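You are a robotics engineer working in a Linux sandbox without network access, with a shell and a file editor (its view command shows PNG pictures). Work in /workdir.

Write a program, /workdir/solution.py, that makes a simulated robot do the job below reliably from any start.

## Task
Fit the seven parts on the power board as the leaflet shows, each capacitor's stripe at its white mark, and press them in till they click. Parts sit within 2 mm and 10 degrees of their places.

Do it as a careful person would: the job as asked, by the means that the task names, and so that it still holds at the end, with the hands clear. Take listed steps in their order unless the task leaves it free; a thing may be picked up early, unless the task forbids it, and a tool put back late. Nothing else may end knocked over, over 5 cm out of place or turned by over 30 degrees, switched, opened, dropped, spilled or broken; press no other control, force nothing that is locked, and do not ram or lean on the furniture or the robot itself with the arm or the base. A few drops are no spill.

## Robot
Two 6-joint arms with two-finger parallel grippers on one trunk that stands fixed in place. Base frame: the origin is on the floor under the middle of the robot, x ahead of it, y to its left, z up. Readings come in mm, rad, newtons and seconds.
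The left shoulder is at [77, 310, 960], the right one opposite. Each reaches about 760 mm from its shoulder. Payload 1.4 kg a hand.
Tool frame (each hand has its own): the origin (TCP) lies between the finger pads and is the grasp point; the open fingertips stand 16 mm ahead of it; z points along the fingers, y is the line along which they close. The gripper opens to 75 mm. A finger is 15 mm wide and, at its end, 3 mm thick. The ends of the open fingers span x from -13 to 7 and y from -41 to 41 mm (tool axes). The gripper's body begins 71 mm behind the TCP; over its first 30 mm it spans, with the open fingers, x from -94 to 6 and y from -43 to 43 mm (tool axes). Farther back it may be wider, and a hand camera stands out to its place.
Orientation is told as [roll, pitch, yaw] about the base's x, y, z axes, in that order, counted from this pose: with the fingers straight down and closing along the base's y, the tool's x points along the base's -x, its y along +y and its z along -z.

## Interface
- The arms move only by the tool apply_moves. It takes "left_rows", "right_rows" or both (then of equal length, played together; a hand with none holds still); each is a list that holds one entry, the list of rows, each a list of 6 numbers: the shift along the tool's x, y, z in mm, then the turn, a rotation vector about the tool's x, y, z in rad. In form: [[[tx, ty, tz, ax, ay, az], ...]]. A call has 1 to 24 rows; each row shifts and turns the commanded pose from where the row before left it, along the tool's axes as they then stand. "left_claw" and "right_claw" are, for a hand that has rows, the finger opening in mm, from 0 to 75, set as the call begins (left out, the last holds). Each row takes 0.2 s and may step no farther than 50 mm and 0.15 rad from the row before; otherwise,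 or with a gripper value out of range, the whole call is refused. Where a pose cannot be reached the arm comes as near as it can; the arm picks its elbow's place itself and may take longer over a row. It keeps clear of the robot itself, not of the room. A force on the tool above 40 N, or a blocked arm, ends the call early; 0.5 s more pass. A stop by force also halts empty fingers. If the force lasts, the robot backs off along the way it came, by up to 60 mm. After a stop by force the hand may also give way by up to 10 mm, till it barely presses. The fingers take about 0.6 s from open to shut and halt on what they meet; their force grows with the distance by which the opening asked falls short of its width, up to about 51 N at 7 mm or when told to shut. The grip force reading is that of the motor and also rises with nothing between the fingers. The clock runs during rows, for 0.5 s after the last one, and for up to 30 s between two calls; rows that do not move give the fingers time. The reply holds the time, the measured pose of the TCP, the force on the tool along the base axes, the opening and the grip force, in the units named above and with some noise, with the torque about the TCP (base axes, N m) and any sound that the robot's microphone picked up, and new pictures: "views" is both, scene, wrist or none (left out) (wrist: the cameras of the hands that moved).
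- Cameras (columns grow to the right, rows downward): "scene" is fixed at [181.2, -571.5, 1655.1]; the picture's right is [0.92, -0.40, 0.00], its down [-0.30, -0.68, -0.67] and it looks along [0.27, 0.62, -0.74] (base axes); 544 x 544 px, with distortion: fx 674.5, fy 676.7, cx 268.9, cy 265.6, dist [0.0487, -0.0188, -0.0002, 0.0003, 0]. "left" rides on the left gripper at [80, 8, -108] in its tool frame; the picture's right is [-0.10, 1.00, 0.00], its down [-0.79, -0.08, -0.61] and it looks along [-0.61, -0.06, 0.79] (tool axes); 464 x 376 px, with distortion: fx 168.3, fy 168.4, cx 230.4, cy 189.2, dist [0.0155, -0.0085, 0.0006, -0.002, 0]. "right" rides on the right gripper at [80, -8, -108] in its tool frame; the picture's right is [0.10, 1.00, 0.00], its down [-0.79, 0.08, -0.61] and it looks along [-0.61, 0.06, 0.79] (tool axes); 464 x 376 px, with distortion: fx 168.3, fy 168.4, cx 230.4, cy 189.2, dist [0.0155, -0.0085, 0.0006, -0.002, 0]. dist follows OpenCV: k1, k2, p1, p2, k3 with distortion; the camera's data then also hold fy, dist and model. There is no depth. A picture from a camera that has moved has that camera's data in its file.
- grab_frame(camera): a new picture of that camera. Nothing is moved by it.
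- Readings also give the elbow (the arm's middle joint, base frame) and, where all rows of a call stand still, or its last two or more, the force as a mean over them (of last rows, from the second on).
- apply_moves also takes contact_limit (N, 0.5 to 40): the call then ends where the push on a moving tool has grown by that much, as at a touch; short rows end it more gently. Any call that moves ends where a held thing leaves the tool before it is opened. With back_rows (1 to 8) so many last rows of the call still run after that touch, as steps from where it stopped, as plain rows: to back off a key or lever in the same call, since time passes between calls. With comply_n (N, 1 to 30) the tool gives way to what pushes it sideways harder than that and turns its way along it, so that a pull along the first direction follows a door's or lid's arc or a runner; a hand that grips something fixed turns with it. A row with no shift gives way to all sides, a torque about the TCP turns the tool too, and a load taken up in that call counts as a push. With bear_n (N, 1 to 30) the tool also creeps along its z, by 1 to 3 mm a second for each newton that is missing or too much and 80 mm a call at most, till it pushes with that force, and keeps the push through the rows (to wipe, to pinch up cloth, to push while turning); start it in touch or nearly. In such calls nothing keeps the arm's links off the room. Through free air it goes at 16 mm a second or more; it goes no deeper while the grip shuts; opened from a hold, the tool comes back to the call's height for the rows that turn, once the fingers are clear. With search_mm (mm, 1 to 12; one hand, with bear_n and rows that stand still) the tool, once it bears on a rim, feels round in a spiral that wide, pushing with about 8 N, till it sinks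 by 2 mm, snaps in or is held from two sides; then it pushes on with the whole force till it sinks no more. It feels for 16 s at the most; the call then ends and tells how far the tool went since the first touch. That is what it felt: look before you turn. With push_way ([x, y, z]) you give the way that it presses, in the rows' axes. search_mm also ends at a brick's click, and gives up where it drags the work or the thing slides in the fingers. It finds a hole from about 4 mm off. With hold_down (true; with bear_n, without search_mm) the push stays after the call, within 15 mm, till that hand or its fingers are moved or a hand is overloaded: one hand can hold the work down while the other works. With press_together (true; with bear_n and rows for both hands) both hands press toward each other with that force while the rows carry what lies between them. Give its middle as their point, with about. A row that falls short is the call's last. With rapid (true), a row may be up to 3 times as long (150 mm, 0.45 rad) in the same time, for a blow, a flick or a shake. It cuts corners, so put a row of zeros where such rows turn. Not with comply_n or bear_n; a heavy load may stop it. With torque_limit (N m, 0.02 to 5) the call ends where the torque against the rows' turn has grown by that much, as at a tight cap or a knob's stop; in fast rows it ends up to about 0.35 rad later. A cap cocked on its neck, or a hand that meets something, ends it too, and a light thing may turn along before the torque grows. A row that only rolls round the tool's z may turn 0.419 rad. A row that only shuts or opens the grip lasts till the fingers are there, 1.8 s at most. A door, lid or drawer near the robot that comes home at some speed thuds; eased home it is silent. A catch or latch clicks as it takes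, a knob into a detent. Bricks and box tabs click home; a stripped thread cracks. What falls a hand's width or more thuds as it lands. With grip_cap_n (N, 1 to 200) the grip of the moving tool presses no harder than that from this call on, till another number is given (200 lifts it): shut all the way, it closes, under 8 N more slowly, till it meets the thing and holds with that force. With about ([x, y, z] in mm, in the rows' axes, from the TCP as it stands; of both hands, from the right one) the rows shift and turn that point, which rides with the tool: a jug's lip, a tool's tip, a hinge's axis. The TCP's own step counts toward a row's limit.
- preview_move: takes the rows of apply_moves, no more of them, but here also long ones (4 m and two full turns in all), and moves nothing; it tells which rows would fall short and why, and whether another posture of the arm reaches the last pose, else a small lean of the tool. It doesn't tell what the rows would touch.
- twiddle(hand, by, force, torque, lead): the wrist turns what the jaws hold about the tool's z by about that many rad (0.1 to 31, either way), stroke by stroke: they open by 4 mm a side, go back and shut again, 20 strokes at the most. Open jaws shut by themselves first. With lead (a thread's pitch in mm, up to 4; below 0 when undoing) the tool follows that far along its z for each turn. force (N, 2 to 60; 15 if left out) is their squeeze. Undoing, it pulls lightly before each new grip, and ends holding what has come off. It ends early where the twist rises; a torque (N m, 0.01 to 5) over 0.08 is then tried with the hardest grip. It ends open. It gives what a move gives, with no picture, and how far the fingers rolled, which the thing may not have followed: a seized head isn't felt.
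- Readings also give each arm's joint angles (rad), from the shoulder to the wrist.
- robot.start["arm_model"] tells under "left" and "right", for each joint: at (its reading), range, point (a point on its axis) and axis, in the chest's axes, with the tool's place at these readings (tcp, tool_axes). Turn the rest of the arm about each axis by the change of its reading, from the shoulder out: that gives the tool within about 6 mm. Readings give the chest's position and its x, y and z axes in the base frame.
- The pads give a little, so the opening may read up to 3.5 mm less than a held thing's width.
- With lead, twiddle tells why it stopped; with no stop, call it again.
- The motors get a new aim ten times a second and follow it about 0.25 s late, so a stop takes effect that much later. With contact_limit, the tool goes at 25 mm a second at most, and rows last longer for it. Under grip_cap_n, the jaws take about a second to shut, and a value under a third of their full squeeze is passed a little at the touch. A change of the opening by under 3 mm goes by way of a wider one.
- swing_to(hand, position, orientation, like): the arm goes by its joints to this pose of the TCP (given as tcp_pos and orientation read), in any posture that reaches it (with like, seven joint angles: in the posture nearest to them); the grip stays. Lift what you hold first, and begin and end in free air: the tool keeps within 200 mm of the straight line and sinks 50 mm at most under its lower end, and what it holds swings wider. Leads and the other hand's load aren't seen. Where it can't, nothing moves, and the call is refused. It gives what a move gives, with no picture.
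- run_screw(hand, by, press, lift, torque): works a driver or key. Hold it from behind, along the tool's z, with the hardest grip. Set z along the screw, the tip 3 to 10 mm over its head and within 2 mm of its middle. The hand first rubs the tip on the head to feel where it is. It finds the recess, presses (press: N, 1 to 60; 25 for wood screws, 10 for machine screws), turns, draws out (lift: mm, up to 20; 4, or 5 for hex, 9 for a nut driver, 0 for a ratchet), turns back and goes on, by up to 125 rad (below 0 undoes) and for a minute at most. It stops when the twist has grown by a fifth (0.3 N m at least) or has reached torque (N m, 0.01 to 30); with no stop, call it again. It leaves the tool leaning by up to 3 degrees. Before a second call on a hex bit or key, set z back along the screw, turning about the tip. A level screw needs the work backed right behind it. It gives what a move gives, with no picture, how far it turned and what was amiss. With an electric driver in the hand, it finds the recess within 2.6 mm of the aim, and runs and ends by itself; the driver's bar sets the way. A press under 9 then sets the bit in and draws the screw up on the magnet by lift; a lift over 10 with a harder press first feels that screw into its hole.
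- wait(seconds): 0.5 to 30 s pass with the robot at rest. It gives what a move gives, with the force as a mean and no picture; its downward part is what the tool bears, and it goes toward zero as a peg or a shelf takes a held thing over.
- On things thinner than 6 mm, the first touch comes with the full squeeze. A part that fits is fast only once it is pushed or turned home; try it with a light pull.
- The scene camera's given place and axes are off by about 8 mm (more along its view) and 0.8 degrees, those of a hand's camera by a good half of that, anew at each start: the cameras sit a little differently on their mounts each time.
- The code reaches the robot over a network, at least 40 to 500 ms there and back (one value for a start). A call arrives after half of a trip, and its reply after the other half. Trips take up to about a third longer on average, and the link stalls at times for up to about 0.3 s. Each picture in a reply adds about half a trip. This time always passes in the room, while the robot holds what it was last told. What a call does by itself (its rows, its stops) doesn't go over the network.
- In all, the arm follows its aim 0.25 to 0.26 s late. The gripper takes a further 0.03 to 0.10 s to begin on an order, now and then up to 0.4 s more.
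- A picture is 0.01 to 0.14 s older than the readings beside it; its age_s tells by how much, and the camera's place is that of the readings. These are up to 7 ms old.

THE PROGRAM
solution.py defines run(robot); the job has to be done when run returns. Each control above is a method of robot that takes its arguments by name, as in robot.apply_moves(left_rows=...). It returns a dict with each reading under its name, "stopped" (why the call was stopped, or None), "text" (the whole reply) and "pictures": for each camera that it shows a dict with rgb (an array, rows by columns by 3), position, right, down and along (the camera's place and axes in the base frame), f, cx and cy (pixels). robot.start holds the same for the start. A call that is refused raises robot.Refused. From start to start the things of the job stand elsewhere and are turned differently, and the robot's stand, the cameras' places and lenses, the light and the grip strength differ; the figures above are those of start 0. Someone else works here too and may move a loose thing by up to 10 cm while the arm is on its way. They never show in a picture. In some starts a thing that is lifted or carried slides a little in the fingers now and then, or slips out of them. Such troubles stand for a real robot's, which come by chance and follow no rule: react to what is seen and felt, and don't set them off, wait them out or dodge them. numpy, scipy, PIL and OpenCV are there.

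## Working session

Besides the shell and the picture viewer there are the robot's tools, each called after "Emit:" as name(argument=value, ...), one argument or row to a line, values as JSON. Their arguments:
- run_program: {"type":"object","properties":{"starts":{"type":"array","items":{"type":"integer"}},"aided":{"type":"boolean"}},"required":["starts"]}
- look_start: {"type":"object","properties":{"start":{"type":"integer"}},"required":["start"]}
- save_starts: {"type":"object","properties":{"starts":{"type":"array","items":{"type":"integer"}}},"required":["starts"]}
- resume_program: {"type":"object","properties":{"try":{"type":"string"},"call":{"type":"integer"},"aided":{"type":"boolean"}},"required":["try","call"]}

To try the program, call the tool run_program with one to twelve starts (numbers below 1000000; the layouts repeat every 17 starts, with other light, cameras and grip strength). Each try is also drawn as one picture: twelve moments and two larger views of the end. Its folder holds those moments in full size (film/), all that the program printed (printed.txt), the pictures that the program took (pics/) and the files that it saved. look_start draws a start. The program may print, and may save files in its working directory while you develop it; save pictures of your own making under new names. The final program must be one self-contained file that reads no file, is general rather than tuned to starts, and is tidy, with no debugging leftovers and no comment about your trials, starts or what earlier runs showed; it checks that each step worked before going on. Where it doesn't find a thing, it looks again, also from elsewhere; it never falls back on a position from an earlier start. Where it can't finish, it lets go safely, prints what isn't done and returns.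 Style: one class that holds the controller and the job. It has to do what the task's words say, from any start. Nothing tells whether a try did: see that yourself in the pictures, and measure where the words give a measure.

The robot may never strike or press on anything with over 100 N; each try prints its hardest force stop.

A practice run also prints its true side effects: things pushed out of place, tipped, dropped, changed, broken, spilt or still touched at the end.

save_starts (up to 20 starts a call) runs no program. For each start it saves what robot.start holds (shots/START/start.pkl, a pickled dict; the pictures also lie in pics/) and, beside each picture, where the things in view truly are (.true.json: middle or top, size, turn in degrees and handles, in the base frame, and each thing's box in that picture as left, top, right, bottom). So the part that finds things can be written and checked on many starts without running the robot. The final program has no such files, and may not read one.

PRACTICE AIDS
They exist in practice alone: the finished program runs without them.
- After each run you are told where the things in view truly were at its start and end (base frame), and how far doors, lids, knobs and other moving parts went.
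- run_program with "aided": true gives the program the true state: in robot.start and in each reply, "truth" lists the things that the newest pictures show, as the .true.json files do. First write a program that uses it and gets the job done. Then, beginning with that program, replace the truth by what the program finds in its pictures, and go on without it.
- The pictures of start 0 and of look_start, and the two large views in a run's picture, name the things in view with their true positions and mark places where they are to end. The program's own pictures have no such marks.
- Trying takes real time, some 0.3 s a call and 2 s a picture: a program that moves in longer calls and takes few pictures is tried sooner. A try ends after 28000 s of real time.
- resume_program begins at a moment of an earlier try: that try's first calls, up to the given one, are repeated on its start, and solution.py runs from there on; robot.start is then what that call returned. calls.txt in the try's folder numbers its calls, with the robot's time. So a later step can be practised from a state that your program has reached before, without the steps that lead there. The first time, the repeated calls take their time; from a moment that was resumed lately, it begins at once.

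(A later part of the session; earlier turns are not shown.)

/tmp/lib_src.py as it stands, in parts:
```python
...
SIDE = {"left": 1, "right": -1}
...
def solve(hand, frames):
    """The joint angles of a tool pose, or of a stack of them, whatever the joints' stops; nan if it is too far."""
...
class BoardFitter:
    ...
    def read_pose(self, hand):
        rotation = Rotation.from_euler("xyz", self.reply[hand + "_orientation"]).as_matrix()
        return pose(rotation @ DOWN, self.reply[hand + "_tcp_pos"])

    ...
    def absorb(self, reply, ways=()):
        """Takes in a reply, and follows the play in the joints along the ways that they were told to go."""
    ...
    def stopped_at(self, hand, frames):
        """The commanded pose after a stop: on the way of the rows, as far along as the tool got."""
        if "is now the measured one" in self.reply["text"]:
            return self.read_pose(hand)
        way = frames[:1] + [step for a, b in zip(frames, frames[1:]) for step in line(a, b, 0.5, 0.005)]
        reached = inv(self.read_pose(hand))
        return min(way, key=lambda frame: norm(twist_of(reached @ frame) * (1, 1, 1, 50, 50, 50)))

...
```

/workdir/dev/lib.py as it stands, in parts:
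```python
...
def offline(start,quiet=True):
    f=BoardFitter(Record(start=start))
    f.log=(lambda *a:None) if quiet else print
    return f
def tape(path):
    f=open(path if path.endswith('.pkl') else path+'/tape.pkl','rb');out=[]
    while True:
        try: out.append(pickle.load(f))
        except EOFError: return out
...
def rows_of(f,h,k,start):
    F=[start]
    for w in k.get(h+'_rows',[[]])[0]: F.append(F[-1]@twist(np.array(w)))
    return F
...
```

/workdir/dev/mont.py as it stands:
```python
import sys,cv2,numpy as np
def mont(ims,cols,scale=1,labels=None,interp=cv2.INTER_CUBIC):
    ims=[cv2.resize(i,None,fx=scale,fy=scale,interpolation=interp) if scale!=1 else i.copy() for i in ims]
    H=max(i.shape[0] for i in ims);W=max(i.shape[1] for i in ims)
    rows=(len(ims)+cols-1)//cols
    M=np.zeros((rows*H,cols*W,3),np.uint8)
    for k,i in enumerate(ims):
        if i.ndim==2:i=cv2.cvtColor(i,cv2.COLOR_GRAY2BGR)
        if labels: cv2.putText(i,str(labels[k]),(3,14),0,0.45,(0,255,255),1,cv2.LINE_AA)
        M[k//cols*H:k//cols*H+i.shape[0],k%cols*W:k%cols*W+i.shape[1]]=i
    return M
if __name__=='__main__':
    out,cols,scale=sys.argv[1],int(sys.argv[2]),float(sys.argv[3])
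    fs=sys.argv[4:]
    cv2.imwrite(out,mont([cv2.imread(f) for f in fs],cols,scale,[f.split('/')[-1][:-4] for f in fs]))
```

```bash
cd /workdir; cat > dev/summ.py <<'E'
import sys,glob,re
tot={}
for d in sorted(glob.glob('/workdir/runs/%s_start*'%sys.argv[1])):
    L=open(d+'/out.txt').read().split('\n');s=int(d.split('start')[1]);out=[];cur=None
    for l in L:
        w=l.split()
        if len(w)<2: continue
        if w[1]=='=====': cur=[w[3] if w[2] in('barrel','ring') else w[2][:5],int(w[0]),''];out.append(cur)
        elif cur is None: continue
        elif w[1]=='PICK': cur[2]+='P'
        elif w[1]=='inspect': cur[2]+='i'
        elif w[1]=='PLAN': cur[2]+='H' if 'pass' in l else 'L' if ' lay ' in l else ''
        elif w[1]=='pressed': cur[2]+='*' if 'snap' in l else '.'
        elif w[1]=='!!!': cur[2]+='!'
        elif w[1]=='!!': cur[2]+='#'
        elif w[1]=='NAMED': cur[2]+='n'
    end=[l for l in L if ' END ' in l]
    print(s,'L%d'%(s%17),'t0=%d'%out[0][1] if out else '',' '.join('%s:%s'%(a,c) for a,b,c in out),'END',end[0].split()[0] if end else '?')
E
python3 dev/summ.py 016; grep -h "inspect\|grip\|pressed" runs/016_start1750/out.txt runs/016_start1742/out.txt | sed 's/\[-[0-9]*, .*\] \[0\]//' | cut -c1-170
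```

```text
1734 L0 t0=223 jack:Pi* choke:PiHi* small:Pi.........* small:P!P!Piiii!iiLnPiiiiHi* trans:Pi* heat:PiLnPiHi............!i..* large:Pi..* END 1324
1742 L8 t0=210 jack:Pi* choke:Pi.......* small:Pi..* small:PiiiiHii* trans:Pi.* heat:PiHi* large:Pi.........* END 924
1745 L11 t0=208 jack:P!P!P!P!P!P!P!P!P! choke:PiHi* small:Pi* small:Pi............!iii* trans:Pi#!!!! END 1447
1750 L16 t0=183 jack:Pii.........* choke:Pi........* small:Pi* small:Pi* trans:Pi* heat:Pi* large:Pi* END 716
243 inspect barrel jack [-0.41 -0.38 -0.06 -0.18  0.05 -0.8 ] sd [0.44 0.2  0.57 0.61 0.7  0.48] miss 0.09 1585 [-2630, -2396, -1756] [0, 233] [ 2.6   0.63 -1.95] vs [-5.
258 inspect barrel jack [-0.14  0.21  0.13  0.19 -2.47 -0.12] sd [0.47 0.26 0.61 0.53 0.5  0.32] miss 0.09 1508  [-1.98  0.18 -0.93] vs [-6.2  0.5  1.4] yaw 122/122 tilt 
268 grip right barrel jack [-0.88 -0.1  -0.67 -0.07  0.1   0.08] miss 0.03 497 -258.30 vs [-5.6 -3.7 -1.3] yaw -90/-90 tilt 1/3
274   pressed [-3.64  2.53  1.44  0.71  0.96 -0.14] [3.  1.3 6.2] []
280   pressed [-5.34  3.21  1.16  0.62  1.3  -0.  ] [2.9 1.7 6.2] []
285   pressed [-1.5  -0.83  0.27 -0.13  0.57 -0.41] [-2.4 -1.5  4.2] []
288 grip right barrel jack [-1.08 -0.12 -0.89 -0.08  0.05  0.07] miss 0.04 497 -269.56 vs [-6.7 -4.4 -0.2] yaw -90/-90 tilt 0/3
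294   pressed [-2.56 -0.49  0.03 -0.19  0.62 -0.22] [1.2 0.1 5.2] []
302   pressed [-0.95 -2.32 -0.05 -0.71  0.35 -0.03] [ 0.4 -0.8  4.4] []
309   pressed [-2.86 -0.28 -0.19 -0.28  0.75 -0.18] [0.9 1.  6.8] []
312 grip right barrel jack [-1.34 -0.15 -1.02 -0.07  0.12  0.07] miss 0.04 492 -255.19 vs [-7.1 -3.4 -1. ] yaw -90/-90 tilt 1/3
318   pressed [-2.91  0.73 -0.3  -0.16  0.71  0.08] [0.8 1.  5.6] []
325   pressed [-3.18 -0.76  0.25 -0.21  0.91  0.18] [0.5 1.2 4.3] []
332   pressed [-3.71 -0.31 -0.21 -0.14  0.56 -0.07] [2.9 2.  5.8] []
335 grip right barrel jack [-1.47 -0.18 -1.08 -0.08  0.16  0.06] miss 0.04 489 -241.50 vs [-6.2 -3.4 -0.7] yaw -90/-90 tilt 1/3
341   pressed [-2.48 -0.25 -4.13 -0.12  0.61 -0.09] [ 1.7 -1.2  0.9] ['snap']
380 inspect ring choke [-0.06 -0.12 -0.71  0.93 -0.41 -0.61] sd [0.43 0.17 0.59 0.52 0.79 0.55] miss 0.16 1630  [ 7.48 -0.64 -2.68] vs [-6.8 -7.   1.1] yaw 66/-113 tilt 2
386 grip left ring choke [-0.33  0.02  0.09  0.54 -0.02 -0.14] miss 0.13 588 -462.26 vs [-5.1 -5.5 -0.3] yaw 89/-90 tilt 1/1
392   pressed [-0.34 -0.18  1.89 -0.05  0.09 -0.21] [ 0.4 -0.3  5.9] []
398   pressed [ 1.07  1.52  2.19  0.13 -0.28 -0.1 ] [-1.6  0.8  5.1] []
404   pressed [ 2.28  3.74  2.17  0.41 -0.63 -0.  ] [-1.1 -0.5  4.2] []
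405 grip left ring choke [-0.32  0.03  0.1   0.46 -0.05 -0.12] miss 0.10 591 -479.32 vs [-5.6 -6.8 -0.4] yaw 90/-90 tilt 0/2
411   pressed [ 1.98  2.29  2.17  0.47 -0.52 -0.13] [1.8 0.5 5.6] []
417   pressed [ 1.94  1.78  2.61  0.47 -0.49 -0.33] [ 3.3 -1.   4.7] []
423   pressed [-0.27 -0.89  1.8  -0.01 -0.12  0.06] [-0.5  0.1  6.6] []
424 grip left ring choke [-0.13  0.12  0.02  0.29  0.01  0.04] miss 0.11 590 -360.91 vs [-5.4 -6.8  0.7] yaw 89/-90 tilt 1/2
430   pressed [ 3.11 -0.24 -0.68  0.31 -0.64  0.43] [ 2.5 -0.7  5.8] []
437   pressed [ 4.92  2.48 -0.55  0.17 -1.15  0.12] [-0.4  0.4  5.3] []
445   pressed [ 1.55  0.96 -4.3   0.1  -0.68 -0.38] [ 4.1 -0.8  5.6] ['snap']
482 inspect small capacitor [ 0.59 -0.31  0.44 -0.78  0.89 -3.94] sd [0.52 0.24 0.69 0.55 0.83 1.44] miss 0.09 1360  [-0.47  1.37 -0.31] vs [-3.6 -0.4  0.5] yaw -156/-157
490 grip right small capacitor [-0.57 -0.43 -0.4  -0.3  -0.04  0.9 ] miss 0.10 472 -229.35 vs [-5.3 -4.3 -0.3] yaw -91/-92 tilt 1/0
497   pressed [-0.08  0.52 -1.87  0.15  0.09 -0.04] [2.1 1.5 4.5] ['snap']
537 inspect small capacitor [ 0.13 -0.65  0.2  -0.21  1.09 -0.34] sd [0.44 0.18 0.68 0.37 0.78 1.06] miss 0.09 1627  [-0.69  0.47  0.64] vs [-7.  -2.4 -0.3] yaw -160/-160
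543 grip right small capacitor [-0.57  0.03 -0.44  0.42 -0.32  0.08] miss 0.09 539 -362.89 vs [-5.8 -4.2 -0.6] yaw -91/-90 tilt 0/1
549   pressed [-0.39  0.74 -1.23 -0.09  0.07 -0.17] [3.8 1.1 4.6] ['snap']
586 inspect transformer [ 0.48 -0.46 -1.44  0.77 -0.25  0.17] sd [0.26 0.13 0.4  0.3  0.58 0.35] miss 0.15 5538  [ 2.61 -0.35 -0.24] vs [-5.8 -5.5  1. ] yaw 180/-179 tilt
594 grip left transformer [ 0.95  0.01 -1.37 -0.54 -0.14  0.23] miss 0.10 1914 -1795.56 vs [-5.5 -2.9  0.4] yaw -90/-90 tilt 1/1
600   pressed [ 1.02 -1.41 -1.66 -0.4   0.28 -0.57] [-2.1  4.3  4.2] ['snap']
633 inspect heat sink [ 0.41 -0.46  0.14 -0.17  1.07  0.9 ] sd [0.36 0.14 0.58 0.3  0.82 0.43] miss 0.03 4262  [ 1.29  0.54 -1.28] vs [-6.5 -6.6  0.8] yaw -180/-179 tilt 
642 grip left heat sink [ 0.04  0.16  0.02 -0.08 -0.49  0.25] miss 0.06 1386 -654.44 vs [-5.1 -3.7  0.1] yaw -90/-89 tilt 0/1
648   pressed [-0.31  0.34 -0.57  0.17  0.14 -0.28] [ 0.8 -1.   5.2] ['snap']
692 inspect large capacitor [ 0.22 -0.24 -1.07 -0.1  -0.31 -0.09] sd [0.35 0.17 0.5  0.41 0.48 0.75] miss 0.05 4806  [ 2.28  0.34 -0.19] vs [-4.3 -2.2 -2.7] yaw -165/-165
700 grip right large capacitor [-0.42  0.06 -1.04 -0.83 -0.3  -0.76] miss 0.04 1486 -1104.36 vs [-3.3 -4.2 -0.4] yaw -89/-90 tilt 0/0
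707   pressed [-1.29  1.47 -2.46  0.05  0.27 -0.42] [-1.2 -0.2  4.8] ['snap']
276 inspect barrel jack [-0.28 -0.39  0.16 -0.05  0.52 -0.03] sd [0.4  0.18 0.56 0.61 0.74 0.46] miss 0.07 1772  [ 1.65 -2.78 -1.26] vs [-4.2 -2.9  1.4] yaw -49/-48 tilt 
283 grip right barrel jack [ 0.02 -0.11 -0.18 -0.01 -0.2  -0.05] miss 0.03 570 -294.22 vs [-5.6 -4.7 -1.5] yaw -91/-90 tilt 0/1
289   pressed [ 0.42  0.48 -2.98 -0.2  -0.08  1.5 ] [-0.6 -1.   6.5] ['snap']
332 inspect ring choke [ 0.11  0.28 -0.31  0.19  1.18  0.63] sd [0.42 0.18 0.58 0.52 0.6  0.44] miss 0.10 1886  [ 3.9   0.44 -2.56] vs [-7.9 -7.3  1.2] yaw 62/-117 tilt 5
338 grip left ring choke [ 0.27  0.01  0.21  0.12 -0.2  -0.02] miss 0.18 546 -258.58 vs [-4.1 -7.  -2. ] yaw 89/-90 tilt 0/0
344   pressed [-0.34 -3.77  1.07 -0.5   0.35 -0.13] [-0.4  0.5  6.7] []
350   pressed [-0.   -2.06  1.32 -0.23  0.07  0.18] [-1.9  0.4  6. ] []
356   pressed [-0.63 -1.24  1.58 -0.33  0.09  0.01] [-0.1  0.8  3.8] []
358 grip left ring choke [ 0.62  0.19  0.4  -0.01 -0.19  0.09] miss 0.17 559 -252.05 vs [-4.5 -8.   0.1] yaw 89/-90 tilt 1/1
364   pressed [-0.84 -1.17  0.51 -0.2   0.23  0.05] [-0.1  1.9  6.3] []
370   pressed [-0.3  -0.9   0.42  0.01  0.21  0.02] [-1.6  1.8  5. ] []
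376   pressed [ 0.84 -0.03  0.66  0.3   0.42  0.37] [-1.3  1.1  4.3] []
378 grip left ring choke [ 0.68  0.07  0.39  0.07 -0.16  0.01] miss 0.16 558 -275.33 vs [-3.4 -7.   0.1] yaw 89/-90 tilt 0/0
384   pressed [0.69 1.07 0.7  0.31 0.07 0.09] [-0.5 -0.2  6.1] []
390   pressed [ 0.26  0.28 -3.66  0.36  0.05 -0.53] [-0.5  1.   4.5] ['snap']
436 inspect small capacitor [ 0.53 -0.44  0.08  0.57  0.59  1.79] sd [0.45 0.19 0.7  0.48 0.57 1.37] miss 0.12 1153  [-1.29  1.16 -0.01] vs [-6.5 -5.8  1.1] yaw -154/-152
443 grip right small capacitor [-0.61 -0.12 -0.32  0.08  0.36 -0.49] miss 0.10 511 -235.99 vs [-4.4 -5.8 -1.6] yaw -91/-89 tilt 1/1
450   pressed [-0.45  1.82  1.99  0.22  0.23  0.02] [-0.2 -1.5  4.9] []
456   pressed [0.08 1.27 1.62 0.1  0.04 0.16] [-2.7 -0.5  3.9] []
462   pressed [ 0.88  0.96 -1.74  0.17 -0.35 -0.04] [1.  0.  3.3] ['snap']
506 inspect small capacitor [  0.46  -0.26  -0.38 -22.1   -0.48  -7.15] sd [0.56 0.21 0.92 2.04 1.21 0.79] miss 0.11 1604 [-1120, -1040, -809, -426, -834, -404, -772, -76
521 inspect small capacitor [ 0.24 -0.08  2.1  -0.59  0.48 -0.52] sd [0.56 0.2  0.93 1.85 0.67 0.78] miss 0.21 1466 [-1320, -1214, -1046, -564, -684, -683, -613, -417] [0
543 inspect small capacitor [-0.67  0.24  0.35  3.49 -0.97  0.59] sd [0.57 0.17 0.97 1.65 0.59 0.7 ] miss 0.30 1658 [-1201, -1108, -965, -454, -476, -512, -465, -304] [0,
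556 inspect small capacitor [-0.66 -0.24  0.04 -3.86  0.79 -0.75] sd [0.55 0.19 0.99 1.36 0.54 0.68] miss 0.20 1669 [-1428, -1304, -1148, -590, -873, -870, -839, -858] [0
564 grip right small capacitor [ 0.36  0.34  0.58 -3.8   0.15 -1.66] miss 0.18 696 -385.58 vs [-5.4 -5.3 -1.2] yaw 66/74 tilt 76/77
613 inspect small capacitor [ 0.51  0.41  0.78 -1.79 -2.07 -3.03] sd [0.47 0.18 0.75 0.47 0.57 0.98] miss 0.13 1720 [-1675, -1473, -1347, -767, -856, -916, -851, -824] [0
626 inspect small capacitor [-0.35  0.22  0.48 -2.31  0.63 -4.06] sd [0.46 0.19 0.72 0.65 0.89 1.32] miss 0.14 1846  [-0.42  0.39 -0.71] vs [-5.4 -7.6 -0. ] yaw -30/-31 t
634 grip left small capacitor [-0.39 -0.18  0.07  1.06  0.2   1.77] miss 0.12 595 -131.39 vs [-3.6 -6.4 -1. ] yaw -93/-94 tilt 0/0
641   pressed [ 0.79 -0.56 -1.4  -0.4   0.03 -0.26] [-0.6  1.7  4.7] ['snap']
675 inspect transformer [-0.24  0.48  0.32 -0.79 -2.32  0.  ] sd [0.27 0.13 0.42 0.25 0.29 0.33] miss 0.15 5338  [ 2.1  -0.52 -0.82] vs [-5.6 -7.8  1.5] yaw -179/-178 til
684 grip left transformer [ 0.53  0.07 -0.48  0.3   0.62  0.4 ] miss 0.09 1878 -1764.79 vs [-4.5 -6.9 -0.3] yaw -92/-91 tilt 1/2
691   pressed [-1.19 -0.    2.41  0.28  0.04 -0.22] [-1.3  0.3  6.3] []
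697   pressed [-1.12  0.17 -1.56  0.12  0.31 -0.33] [-3.3  0.8  3.8] ['snap']
735 inspect heat sink [-0.04  0.38 -0.67 -0.08  0.77 -0.12] sd [0.63 0.16 0.82 0.36 0.33 0.16] miss 0.12 3178  [ 2.14  0.06 -0.43] vs [-7.2 -5.4  1.3] yaw 158/159 tilt 55
741 grip left heat sink [-0.19  0.08 -0.13 -0.08  0.11  0.19] miss 0.04 1084 -782.14 vs [-7.3 -5.6  1.2] yaw -168/-168 tilt 72/72
784 inspect heat sink [-1.1  -0.61  1.46  0.66  0.45  0.49] sd [0.36 0.16 0.65 0.16 0.39 0.27] miss 0.11 4384  [ 2.45  0.92 -1.49] vs [-2.1 -3.3  0.7] yaw 8/9 tilt 68/69
794 grip right heat sink [ 0.54  0.06  0.07  0.16 -0.39 -0.29] miss 0.04 1341 -711.89 vs [-2.6 -8.1 -0.9] yaw -91/-88 tilt 0/1
800   pressed [-0.61 -0.18  0.51 -0.06  0.07 -0.2 ] [ 0.1  1.1 10.5] ['snap']
838 inspect large capacitor [ 0.9  -0.32 -1.35 -0.18  0.08 -0.94] sd [0.36 0.14 0.48 0.14 0.21 0.46] miss 0.08 4858  [0.4  0.45 2.01] vs [-4.6 -3.9 -0.8] yaw -165/-164 ti
847 grip right large capacitor [-0.24 -0.11 -0.35 -0.23  0.05 -0.4 ] miss 0.05 1558 -894.73 vs [-0.6 -7.  -1.8] yaw -90/-90 tilt 1/0
853   pressed [-2.9   0.37  2.21  0.25  0.62  0.04] [-0.2  0.1  4.1] []
860   pressed [-0.37 -2.22  1.12 -0.54  0.27  0.16] [-0.4  0.2  7.6] []
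866   pressed [-0.17 -0.39  1.46 -0.22  0.27  0.12] [1.8 1.2 8.2] []
867 grip right large capacitor [-0.25 -0.04 -0.05 -0.31  0.18 -0.57] miss 0.04 1553 -940.11 vs [-0.4 -7.1 -2.3] yaw -90/-90 tilt 0/0
874   pressed [ 1.53 -2.71  1.51 -0.71 -0.14 -0.02] [0.4 1.  6.7] []
880   pressed [-1.3  -1.48  1.98 -0.07  0.36  0.42] [1.1 1.6 5.9] []
886   pressed [ 2.13 -4.36  0.94 -0.85 -0.12 -0.31] [-0.6 -0.7  6.4] []
887 grip right large capacitor [ 0.13 -0.1  -1.89 -0.23 -0.32 -0.42] miss 0.06 1588 -795.89 vs [-0.7 -7.4  0.1] yaw -91/-90 tilt 0/0
894   pressed [-0.55 -0.77  3.34 -0.12  0.2   0.06] [1.3 1.2 5.7] []
900   pressed [ 0.4  -0.37  2.36  0.03  0.25 -0.1 ] [-0.1 -0.4  6. ] []
906   pressed [-0.99 -1.75  3.21 -0.05  0.69  0.05] [-1.3 -1.4  1.3] []
908 grip right large capacitor [ 0.6  -0.16 -0.93 -0.17  0.38 -0.11] miss 0.05 1589 -591.14 vs [-0.5 -8.7 -1.7] yaw -91/-90 tilt 1/1
914   pressed [-1.51 -0.43 -0.53 -0.07  0.64 -0.34] [3.2 1.4 2.5] ['snap']
```

```bash
cd /workdir; grep -h "above\|pressed\|sight\|CYCLE" runs/016_start1750/out.txt | awk '$1>266 && $1<446' | sed 's/np.float64//; s/array//; s/ \+/ /g' | cut -c1-150 | grep -v CYCLE; grep -h "above\|pressed\|sight" runs/016_start1734/out.txt | awk '$1>463 && $1<531' | sed 's/np.float64//; s/array//; s/ \+/ /g' | cut -c1-150
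```

```text
268 sight right (np.float32(0.94293594), ([-1.31, 1.81, 1.5 , -0. , 0.01, -0. ]))
270 above [ 2.4 -4.5 1.85 -0.99 -0.51 -0.01] [ 0. -5. -17. 3. -1. 0.] [0. 0. 0. 0. 0. 0.]
274 pressed [-3.64 2.53 1.44 0.71 0.96 -0.14] [3. 1.3 6.2] []
275 above [ 0.56 -1.09 5.75 -0.18 -0.21 0.07] [-1. -1. -7. 4. 2. -0.] [ 0. -4. -12. 2. -1. 0.]
280 pressed [-5.34 3.21 1.16 0.62 1.3 -0. ] [2.9 1.7 6.2] []
281 above [-0.02 0.81 11.02 0.35 0.19 0.18] [ 1. 10. -7. 4. 0. -4.] [ -1. -5. -15. 5. 1. -0.]
285 pressed [-1.5 -0.83 0.27 -0.13 0.57 -0.41] [-2.4 -1.5 4.2] []
288 sight right (np.float32(0.95626324), ([-0.38, 0.31, 2.13, -0. , -0. , -0. ]))
290 above [ 0.26 -0.91 4.12 -0.34 -0.15 -0.27] [-0. -9. 2. 1. -0. 5.] [ -0. 3. -15. 8. 1. -3.]
294 pressed [-2.56 -0.49 0.03 -0.19 0.62 -0.22] [1.2 0.1 5.2] []
298 above [-0.4 0.12 8.17 0.16 0.12 0.1 ] [-1. 4. -7. 7. -0. -1.] [ -0. -4. -14. 8. 1. 0.]
302 pressed [-0.95 -2.32 -0.05 -0.71 0.35 -0.03] [ 0.4 -0.8 4.4] []
305 above [ 1.59 -1.39 7.57 -0.27 -0.34 -0.22] [ 1. -0. -2. -4. 3. 3.] [ -1. -1. -15. 13. 0. -0.]
309 pressed [-2.86 -0.28 -0.19 -0.28 0.75 -0.18] [0.9 1. 6.8] []
312 sight right (np.float32(0.9489195), ([-0.55, -0.33, 1.92, -0. , -0. , -0. ]))
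314 above [ 0.48 -0.52 5.03 -0.11 -0.1 0.01] [ 0. -2. -8. 8. 1. -0.] [ -0. -1. -15. 10. 2. 2.]
318 pressed [-2.91 0.73 -0.3 -0.16 0.71 0.08] [0.8 1. 5.6] []
321 above [ 2.4 -2.66 2.78 -0.91 -0.72 -0.15] [ 1. -16. 7. -11. 4. 2.] [ -0. -3. -15. 15. 3. 2.]
325 pressed [-3.18 -0.76 0.25 -0.21 0.91 0.18] [0.5 1.2 4.3] []
328 above [-0.38 -0.21 12.84 0.22 0.53 0.22] [ 1. 19. -15. 5. -6. -5.] [ 0. -14. -10. 8. 6. 3.]
332 pressed [-3.71 -0.31 -0.21 -0.14 0.56 -0.07] [2.9 2. 5.8] []
335 sight right (np.float32(0.9306043), ([-2.19, -1.17, 1.25, -0.01, 0.01, -0. ]))
337 above [ 0.39 -1.81 7.14 -0.41 -0.08 0.02] [-0. -1. -2. -3. -3. -0.] [ 1. -0. -15. 11. 2. -0.]
341 pressed [-2.48 -0.25 -4.13 -0.12 0.61 -0.09] [ 1.7 -1.2 0.9] ['snap']
386 sight left (np.float32(0.94676703), ([0.06, 0.11, 0.97, 0. , 0. , 0. ]))
388 above [ 2.42 3.35 3.22 0.94 -0.57 0.02] [ -1. -8. 0. -11. -0. 0.] [0. 0. 0. 0. 0. 0.]
392 pressed [-0.34 -0.18 1.89 -0.05 0.09 -0.21] [ 0.4 -0.3 5.9] []
394 above [ 1.11 1.03 4.3 0.25 -0.35 0.09] [ 0. -5. -4. 3. -3. -1.] [-0. -6. 0. -8. -0. 0.]
398 pressed [ 1.07 1.52 2.19 0.13 -0.28 -0.1 ] [-1.6 0.8 5.1] []
399 above [-0.71 -0.64 6.53 0. 0.04 -0.09] [ 0. -6. 6. 1. 1. 1.] [-0. -9. -3. -6. -3. -0.]
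404 pressed [ 2.28 3.74 2.17 0.41 -0.63 -0. ] [-1.1 -0.5 4.2] []
405 sight left (np.float32(0.9504334), ([ 0.54, -0.16, 0.17, 0. , 0. , -0. ]))
407 above [-0.32 -0.26 8.75 -0.18 0.18 0.18] [ 0. 5. -8. 9. -0. -4.] [ 0. -14. 1. -6. -2. 1.]
411 pressed [ 1.98 2.29 2.17 0.47 -0.52 -0.13] [1.8 0.5 5.6] []
412 above [ 0.16 0.13 5.52 0. -0.16 0.12] [ 1. -3. -4. 6. -3. -2.] [ 0. -10. -4. 0. -2. -2.]
417 pressed [ 1.94 1.78 2.61 0.47 -0.49 -0.33] [ 3.3 -1. 4.7] []
418 above [ 0.26 0.81 12.53 -0.08 0.19 -0.39] [-1. 10. -1. -9. 4. 8.] [ 1. -12. -7. 5. -4. -4.]
423 pressed [-0.27 -0.89 1.8 -0.01 -0.12 0.06] [-0.5 0.1 6.6] []
424 sight left (np.float32(0.950306), ([ 1.16, -3. , 3.48, -0. , -0. , -0. ]))
426 above [-1.74 -2.26 9.63 -0.39 0.36 -0.17] [-0. -3. 10. 1. 3. 2.] [ 0. -5. -7. -1. -1. 2.]
430 pressed [ 3.11 -0.24 -0.68 0.31 -0.64 0.43] [ 2.5 -0.7 5.8] []
433 above [ 0.41 3.08 0.88 0.99 -0.14 0.29] [ 0. -12. -5. 4. 5. -8.] [-0. -7. -0. -1. 1. 3.]
437 pressed [ 4.92 2.48 -0.55 0.17 -1.15 0.12] [-0.4 0.4 5.3] []
441 above [ 1.08 -0.65 12.15 -0.3 -0.26 0.03] [-0. 7. 4. -9. -6. 2.] [ 0. -15. -4. 2. 5. -2.]
445 pressed [ 1.55 0.96 -4.3 0.1 -0.68 -0.38] [ 4.1 -0.8 5.6] ['snap']
465 sight right (np.float32(0.9503325), ([ 0.22, -0.05, -0.16, -0. , -0. , 0. ]))
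467 above [ 1.19 -1.88 7.35 -0.26 -0.21 -0.27] [ -0. 4. -10. -1. 2. 5.] [0. 0. 0. 0. 0. 0.]
471 pressed [-0.27 -0.68 2.59 -0.06 0.12 0.11] [0.4 0.8 8.6] []
473 above [ 0.07 -1.09 3.91 -0.14 0.04 -0.04] [ -0. 1. -18. 15. -1. 1.] [-0. 3. -7. -0. 2. 3.]
477 pressed [-0.27 -0.82 3.03 -0.04 -0.26 0.25] [ 0.5 -0.1 4. ] []
479 above [ 0.71 -0.67 7.44 -0.17 -0.18 0.01] [ 0. -1. 0. -3. 1. -0.] [ -0. 3. -15. 10. 0. 4.]
483 pressed [ 0.2 -1.99 2.99 -0.32 0.06 0.27] [-0.1 1.4 9.3] []
484 sight right (np.float32(0.9526787), ([ 0.55, -1.26, 0.15, -0. , -0. , 0. ]))
486 above [-0.24 0.18 8.83 0.22 0.13 0.05] [ -0. 7. -10. 8. -0. -1.] [ -0. 3. -15. 8. 1. 4.]
491 pressed [ 0.99 -3.22 2.43 0.14 -0.13 0.35] [1.8 1.3 5.7] []
492 above [ 2.48 -3.62 6.04 -0.87 -0.5 0.14] [ 1. -3. -2. -13. -1. -3.] [ -0. 7. -15. 13. 1. 3.]
497 pressed [-0.45 -0.53 2.51 0.21 -0.01 0.18] [2.7 2. 6.4] []
498 above [-0.33 -0.13 4.34 -0.34 -0.03 0.25] [ 0. -12. 9. -2. -3. -4.] [ -0. 6. -15. 4. 0. 1.]
502 pressed [ 2.23 -3. 1.71 -0.41 -0.42 -0.15] [1. 0.4 8.7] []
504 sight right (np.float32(0.95116276), ([ 0.39, -0.66, -0.1 , -0. , -0. , 0. ]))
506 above [ 1.3 -1.57 3.56 -0.3 -0.25 -0.18] [ 0. -1. -15. 9. 2. 3.] [-0. -3. -8. 2. -2. -1.]
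510 pressed [-1.1 -1.02 2.65 0.15 -0.19 0.22] [-1.8 -1.5 2.1] []
512 above [ 0.07 -0.43 10.77 -0.07 -0.02 0.1 ] [ -0. 2. 7. -10. -1. -2.] [ 0. -4. -15. 9. -0. 0.]
516 pressed [ 0.7 -1.2 2.14 -0.32 -0.25 -0.28] [-0.9 -0.5 8.5] []
518 above [ 0.75 -2.3 4.43 -0.45 -0.37 -0.02] [-2. -4. -6. -0. 2. 1.] [ -0. -2. -10. 1. -1. -1.]
522 pressed [ 0.86 -1.33 1.99 -0.17 0.06 -0. ] [-1.8 -1.1 6. ] []
523 sight right (np.float32(0.9515351), ([ 0.83, -0.35, -0.71, -0. , -0. , -0. ]))
525 above [-0.88 0.99 12.77 0.52 0.53 0.05] [ 1. 17. -15. 10. -4. -1.] [ -1. -5. -14. 1. 1. 0.]
529 pressed [ 0.85 -0.76 -1.45 -0.24 -0.18 -0.09] [1.8 1.6 5.9] ['snap']
```

```bash
cd /workdir; grep -h "approach\|PICK\|offered" runs/016_start1750/out.txt runs/016_start1742/out.txt | sed 's/np.float64//; s/array//; s/ \+/ /g' | grep -v offered | cut -c1-130 | head -80
```

```text
183 PICK barrel jack right 3.24 seat 13.00 54.38 [-0.01 0.01 -1. ]
218 approach right [-0.34 1.59 1.2 -0.11 -0.14 -0.2 ] [ 0. 4. -10. 5. -2. -4.] [0.2 0.5 0.2]
220 approach right [-0.27 -0.69 -0.56 -0.13 -0.14 -0.05] [ 1. -4. 9. -7. -2. -1.] [0.2 0.9 1.3]
222 approach right [ 0.12 1.18 1.31 0.07 0. -0.03] [ 1. 4. -11. 9. -1. -0.] [-0.2 0.1 0.5]
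224 approach right [ 0.06 0.07 -0.56 -0.01 0. -0.01] [-0. 1. 1. -2. 0. -0.] [-0.3 0.1 1. ]
346 PICK ring choke left 2.84 seat 10.00 113.59 [ 0.05 -0.49 -0.87]
352 approach left [ 2.05 -0.52 0.37 0.11 0.48 -0.15] [ 0. -2. 1. -2. -9. -1.] [-1.6 0. -0.3]
354 approach left [-2.67 2.35 -1.62 -0.41 -0.33 0.28] [ 1. 3. 5. 2. 4. -1.] [-0.2 0.7 0.4]
356 approach left [ 0.32 -1.72 1.34 0.32 -0.23 -0.14] [-0. -1. -4. 0. 5. 0.] [0.3 0.6 0.2]
358 approach left [ 0.22 -0.67 0.18 -0.05 -0.08 -0.15] [-0. 3. -6. 5. 1. -3.] [0. 0.5 0.1]
449 PICK small capacitor right 3.66 seat 13.00 43.87 [ 0.21 0.15 -0.97]
454 approach right [ 2.31 -0.41 1.58 -0.15 0.41 0.1 ] [ 1. -7. -1. 1. 2. -2.] [-0.1 0.2 -0.4]
456 approach right [ 0.32 0.29 0.01 -0.08 0.03 -0.11] [ 1. 0. -1. -0. -1. -3.] [-0.4 -0.6 0.8]
458 approach right [-0.37 -0.03 0.29 -0.01 0.01 0.32] [-1. -2. 2. 0. 0. 7.] [0.4 0.1 0.7]
501 PICK small capacitor right 3.34 seat 13.00 42.51 [-0.06 0.24 -0.97]
509 approach right [ 1.13 1.51 2.46 -0.49 0.06 -0.02] [ 5. -8. -1. 1. 2. -5.] [-0.2 -0.6 0.6]
511 approach right [ 0.08 -0.45 -0.38 -0.01 -0.01 0.31] [-3. -2. 4. -2. -1. 7.] [-0.1 -0.3 -0.5]
513 approach right [ 0.12 0.65 0.33 0.01 0.08 -0.34] [ 2. 2. -5. 4. 1. -8.] [0.1 0.1 1. ]
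554 PICK transformer left 3.59 seat 30.00 118.70 [ 0.7 0.07 -0.71]
560 approach left [ 2.73 -1.46 -1.06 0.3 0.39 0.2 ] [-1. 2. -5. -3. 5. 1.] [-1.3 -0.6 0.4]
562 approach left [ 0.07 -0.34 0.03 0.05 -0.13 -0.01] [ 3. 0. -2. 4. -0. -0.] [-0.3 0.2 -0.6]
564 approach left [-0.44 -0.19 -0.3 -0.02 0.15 0.04] [-2. 0. 4. -7. 0. -0.] [-1.1 0.3 0.1]
604 PICK heat sink left 3.70 seat 24.00 90.09 [ 0.51 0.06 -0.86]
610 approach left [ 1.06 0.42 0.11 -0.24 0.14 -0.07] [ 5. -0. -2. -2. -4. -2.] [-1. 0.5 0.9]
613 approach left [-0.68 0.01 0.09 -0. 0. 0.33] [-1. -3. 6. -3. 1. 6.] [-2.7 0.3 -0.6]
652 PICK large capacitor right 3.18 seat 22.00 80.62 [ 0.12 -0.48 -0.87]
665 approach right [ 2.64 -0.9 -0.57 0.2 0.08 -0.23] [-3. -3. 1. -5. -1. 5.] [-0.3 1.3 1.3]
667 approach right [-0.29 0.39 0.39 -0.17 0.08 0.05] [ 5. 1. -3. 6. -1. -4.] [-0.2 -0.6 0.8]
669 approach right [ 1.02 -1.27 0.16 0.35 0.02 -0.1 ] [-3. -3. 2. -6. 0. 6.] [0.3 0. 0.3]
671 approach right [-0.49 1.5 -0.32 -0.47 -0.1 -0.1 ] [ 0. 3. -2. 9. 2. -8.] [-0.1 -0.1 0.7]
673 approach right [ 0.02 -1.38 0.25 0.42 -0.02 0.22] [-2. -1. 1. -7. -0. 10.] [-0.7 -1.2 0.1]
210 PICK barrel jack right 3.02 seat 13.00 54.38 [ 0. 0.02 -1. ]
251 approach right [ 0.29 1.41 -0.56 -0.22 -0.03 -0.03] [ 4. 2. -2. -4. -0. -2.] [0.3 0.2 0.8]
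253 approach right [ 0.04 -0.58 0.33 -0.02 -0.14 -0.02] [-1. -3. 4. -1. -2. -1.] [ 1. -0.8 -0.5]
256 approach right [ 0.57 0.48 0.05 0.04 -0.15 0.11] [ 4. 2. -3. 2. -3. -0.] [ 0. -0.3 0.2]
294 PICK ring choke left 1.68 seat 10.00 120.56 [-0.01 -0.02 -1. ]
305 approach left [1.65 0.49 0.43 0.06 0.12 0.25] [-7. -1. -1. 0. -1. 8.] [-0.4 -0.3 0.1]
307 approach left [ 0.36 0.39 0.37 0.04 0.01 -0.02] [ 0. -2. 1. -0. 0. 1.] [0. 0.4 1.6]
310 approach left [-0.35 -1.34 -0.39 0.08 0.08 -0.27] [ 4. 2. -2. -2. -1. -9.] [-0.5 0.8 0.1]
312 approach left [-1.36 1.1 -0.7 -0.03 -0.02 0.11] [-1. -3. 8. -5. 0. 2.] [0.5 0.1 1. ]
314 approach left [ 0.35 -1.69 1.75 -0.18 -0.12 0.09] [ -0. 5. -16. 15. 1. -0.] [ 0.5 -0.5 -0.1]
395 PICK small capacitor right 2.94 seat 13.00 49.76 [ 0. -0.01 -1. ]
406 approach right [ 1.58 1.77 1.49 -0.44 -0.15 0.27] [ 7. -2. -4. 0. -5. -1.] [0.1 0.3 0.9]
408 approach right [ 0.12 -0.26 -0.5 0.26 0.03 -0.06] [-2. 4. -3. 4. 3. -0.] [0. 0.3 0.4]
411 approach right [ 0.19 0.71 -0.13 -0.2 0.23 -0.07] [-0. -2. 2. -5. 2. 0.] [0.2 0.5 1.1]
466 PICK small capacitor right 9.39 pass 13.00 22.47 [-0.25 -0.11 -0.96]
475 approach right [ 2.39 0.57 1.37 -0.23 0.3 -0.06] [ 1. 1. -9. 2. -3. -2.] [ 0.3 -0.2 0.8]
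477 approach right [ 1.2 -0.15 0.17 -0.02 -0.05 -0.08] [ 1. 6. -7. 4. 0. -3.] [-0.5 -0.1 0.9]
479 approach right [-1.29 -0.54 -1.58 -0. -0.1 0.02] [-0. -1. 9. -5. 0. -1.] [ 1.1 -0.3 2.3]
481 approach right [-0.89 -0.29 -1.4 -0.01 -0.02 0.26] [ 2. -1. 8. -6. -0. 5.] [2.6 0.9 3.8]
483 approach right [ 1.22 -0.15 -1.05 0.01 0.11 0.14] [ 0. 4. -1. -4. 1. 1.] [1.9 1.3 5.3]
573 approach left [ 0.47 -1.11 -0.67 0.1 -0.07 -0.36] [-2. -1. 2. -7. 4. 0.] [-1.4 0.3 -0.3]
575 approach left [ 1.38 2.07 -0.02 -0.15 0.15 0.46] [-2. 2. 4. 1. -2. 4.] [0.2 0.8 0.8]
577 approach left [-0.85 -0.96 -0.42 -0.05 -0.04 0.06] [-1. -3. -4. 9. 1. -1.] [-0.6 0.5 0.9]
579 approach left [ 0.08 -0.98 0.06 0.1 0.04 -0.22] [ 1. -1. -0. -2. -1. -1.] [0.1 0.5 0.5]
645 PICK transformer left 1.78 seat 30.00 124.22 [ 0.26 -0. -0.97]
652 approach left [-0.3 0.46 0.32 -0.23 0.08 -0.27] [-1. -4. 4. -4. -3. -6.] [-0.3 -0.4 -0.1]
654 approach left [-0.23 0.54 0.16 0.11 -0.28 0.01] [-1. 4. -7. 9. 1. 4.] [-0.2 -0.4 0.9]
702 PICK heat sink left 8.76 pass 24.00 30.49 [ 0.23 -0.11 -0.97]
709 approach left [ 1.69 0.57 -0.38 -0.09 0.3 0.13] [ 0. 1. -3. -4. -2. 3.] [-1.6 0.5 0.1]
711 approach left [-1.2 0.57 -0.73 0.03 -0.33 0.12] [-2. 3. -1. 4. 2. 3.] [-1.6 -0.9 -0.6]
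714 approach left [-1.13 0.77 -0.62 0.03 -0.07 -0.15] [-1. -2. 7. -4. 1. -0.] [-1.5 0.7 0. ]
715 approach left [ 0.15 0.32 0.4 0.16 0.14 -0.08] [-1. -4. 4. -4. 3. 1.] [-1. 0.5 1.3]
748 approach right [ 0.3 -1.39 -1.22 0.17 0.1 0.56] [ 3. 1. -1. -13. -3. -3.] [ 1.1 -0.3 0.7]
750 approach right [ 0.2 -1.3 0.21 -0. 0.11 0.02] [-0. -2. -4. 5. -2. -1.] [ 0.2 -0.7 0.6]
752 approach right [-0.11 -0.31 -0.1 0.06 -0.21 0.35] [-2. 3. -2. -0. 5. 6.] [ 0.5 0. -0.1]
805 PICK large capacitor right 2.46 seat 22.00 76.28 [ 0.09 -0.24 -0.97]
813 approach right [ 1.5 -1.15 0.01 0.11 0.4 0.12] [-2. 1. -4. 0. -7. 3.] [0.5 0.7 1. ]
815 approach right [ 0.08 -1.97 1.18 0.23 -0.07 -0.35] [ 2. -0. -5. 2. 2. -6.] [1.3 0.9 0.2]
818 approach right [-0.09 -0.84 0.14 -0.15 -0.09 0.09] [ 0. 6. -8. 7. 2. 1.] [-0.4 0.5 0.5]
```

```bash
cd /workdir; cat > dev/joints.py <<'E'
exec(open('/workdir/dev/lib.py').read())
out=[]
for d in sorted(glob.glob('/workdir/runs/%s_start*'%sys.argv[1])):
    T=tape(d);f=offline(T[0][4]);last=T[0][4]
    for i,name,k,tag,r in T:
        if i and 'text' in r and 'left_tcp_pos' in r:
            F={h:rows_of(f,h,k,f.command[h]) for h in SIDE if h+'_rows' in k}
            q0=dict(f.joints);f.absorb(r)
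            for h in F:
                f.command[h]=f.stopped_at(h,F[h]) if r.get('stopped') else F[h][-1]
                if not r.get('stopped') and 'out of reach' not in r['text']:
                    out.append(dict(run=d[-4:],n=i,hand=h,C=solve(h,np.array(F[h])),q0=q0[h],q=f.joints[h],clock=r['clock'],dt=r['clock']-last['clock'],force=r[h+'_ft_force'],claw=k[h+'_claw'],pic='views' in k,text='snap' in r['text']))
            if name=='swing_to': f.command[k['hand']]=f.read_pose(k['hand'])
            last=r
pickle.dump(out,open('/tmp/joints_%s.pkl'%sys.argv[1],'wb'));print(len(out))
E
OMP_NUM_THREADS=1 timeout 500 python3 dev/joints.py 016; cat > /tmp/t.py <<'E'
import pickle,numpy as np
np.set_printoptions(precision=0,suppress=True,linewidth=200)
D=pickle.load(open('/tmp/joints_016.pkl','rb'))
k=0
for e in D:
    if e['run']=='1750' and 268<e['clock']<306 and len(e['C'])<8:
        print(e['n'],int(e['clock']),'rows',len(e['C'])-1)
        for j in (1,2,3): print('   j',j,'q0',round(1e3*(e['q0'][j]-e['q'][j])),'C',1e3*(e['C'][:,j]-e['q'][j]))
E
python3 /tmp/t.py; ls dev; ls runs | cut -c1-3 | uniq -c
```

```text
1218
59 269 rows 5
   j 1 q0 9 C [ 19. -23.  -6.   8.   8.   8.]
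   j 2 q0 -64 C [-65. -18. -14. -10.  -8.  -8.]
   j 3 q0 49 C [44.  8.  3. -2. -5. -5.]
61 275 rows 5
   j 1 q0 5 C [ 24. -23.  -5.   8.   8.   8.]
   j 2 q0 1 C [  7. -38. -16. -12. -10. -10.]
   j 3 q0 -30 C [-33.  26.   6.   1.  -2.  -2.]
63 281 rows 5
   j 1 q0 -7 C [ 5. 18. 19. 20. 21. 21.]
   j 2 q0 49 C [ 63. -42. -20. -16. -13. -13.]
   j 3 q0 -58 C [-61.  29.   9.   4.   1.   1.]
65 286 rows 3
   j 1 q0 1 C [39. 46. 63. 80.]
   j 2 q0 -9 C [-5. 13. 22. 30.]
   j 3 q0 10 C [ -1. -13. -21. -30.]
66 288 rows 5
   j 1 q0 10 C [ 90.  34.  -9. -14. -18. -18.]
   j 2 q0 42 C [ 72.  57.  20.   5. -10. -10.]
   j 3 q0 -63 C [-92. -67. -34. -12.   9.   9.]
67 290 rows 5
   j 1 q0 5 C [-13. -24.  -8.   6.   7.   7.]
   j 2 q0 -49 C [-59. -14. -10.  -7.  -4.  -4.]
   j 3 q0 38 C [47. 14.  9.  4.  1.  1.]
69 295 rows 3
   j 1 q0 -4 C [ 5. 41. 58. 75.]
   j 2 q0 -3 C [12. 19. 28. 36.]
   j 3 q0 6 C [ -8. -15. -23. -31.]
70 297 rows 6
   j 1 q0 8 C [ 83.  23. -16.  -1.  14.  15.  15.]
   j 2 q0 25 C [ 62.  29. -41. -19. -15. -12. -12.]
   j 3 q0 -32 C [-63. -22.  36.  16.  11.   7.   7.]
72 302 rows 3
   j 1 q0 -4 C [ 8. 42. 59. 76.]
   j 2 q0 -5 C [10. 18. 26. 34.]
   j 3 q0 8 C [-10. -15. -23. -31.]
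73 304 rows 6
   j 1 q0 7 C [ 82.  21. -18.  -3.  12.  13.  13.]
   j 2 q0 25 C [ 59.  29. -37. -15. -11.  -8.  -8.]
   j 3 q0 -33 C [-64. -25.  30.   9.   4.   1.   1.]
b8.pkl
b8b.pkl
base0.py
base1.py
bfit.py
build.py
cal7.pkl
camu.py
dbg.py
ed.py
ex.py
fake.py
fake2.py
joints.py
lay.py
lib.py
mont.py
names15.py
p1.py
p2.py
p3.py
p4.py
p5.py
p6.py
p7.py
p8.py
p9.py
rec.py
res.py
sim.py
summ.py
t1.py
t10.py
t11.py
t12.py
t13.py
t14.py
t15.py
t16.py
t17.py
t18.py
t19.py
t2.py
t20.py
t21.py
t22.py
t23.py
t24.py
t25.py
t26.py
t27.py
t28.py
t29.py
t3.py
t30.py
t31.py
t32.py
t33.py
t34.py
t35.py
t36.py
t37.py
t38.py
t39.py
t4.py
t40.py
t41.py
t42.py
t43.py
t44.py
t45.py
t46.py
t47.py
t48.py
t5.py
t50.py
t6.py
t7.py
t8.py
t9.py
truth.json
      1 002
      1 003
      1 004
      1 005
      4 006
      4 007
      5 008
      6 009
     12 010
      7 011
      6 012
      1 013
     12 014
     12 015
      4 016
```

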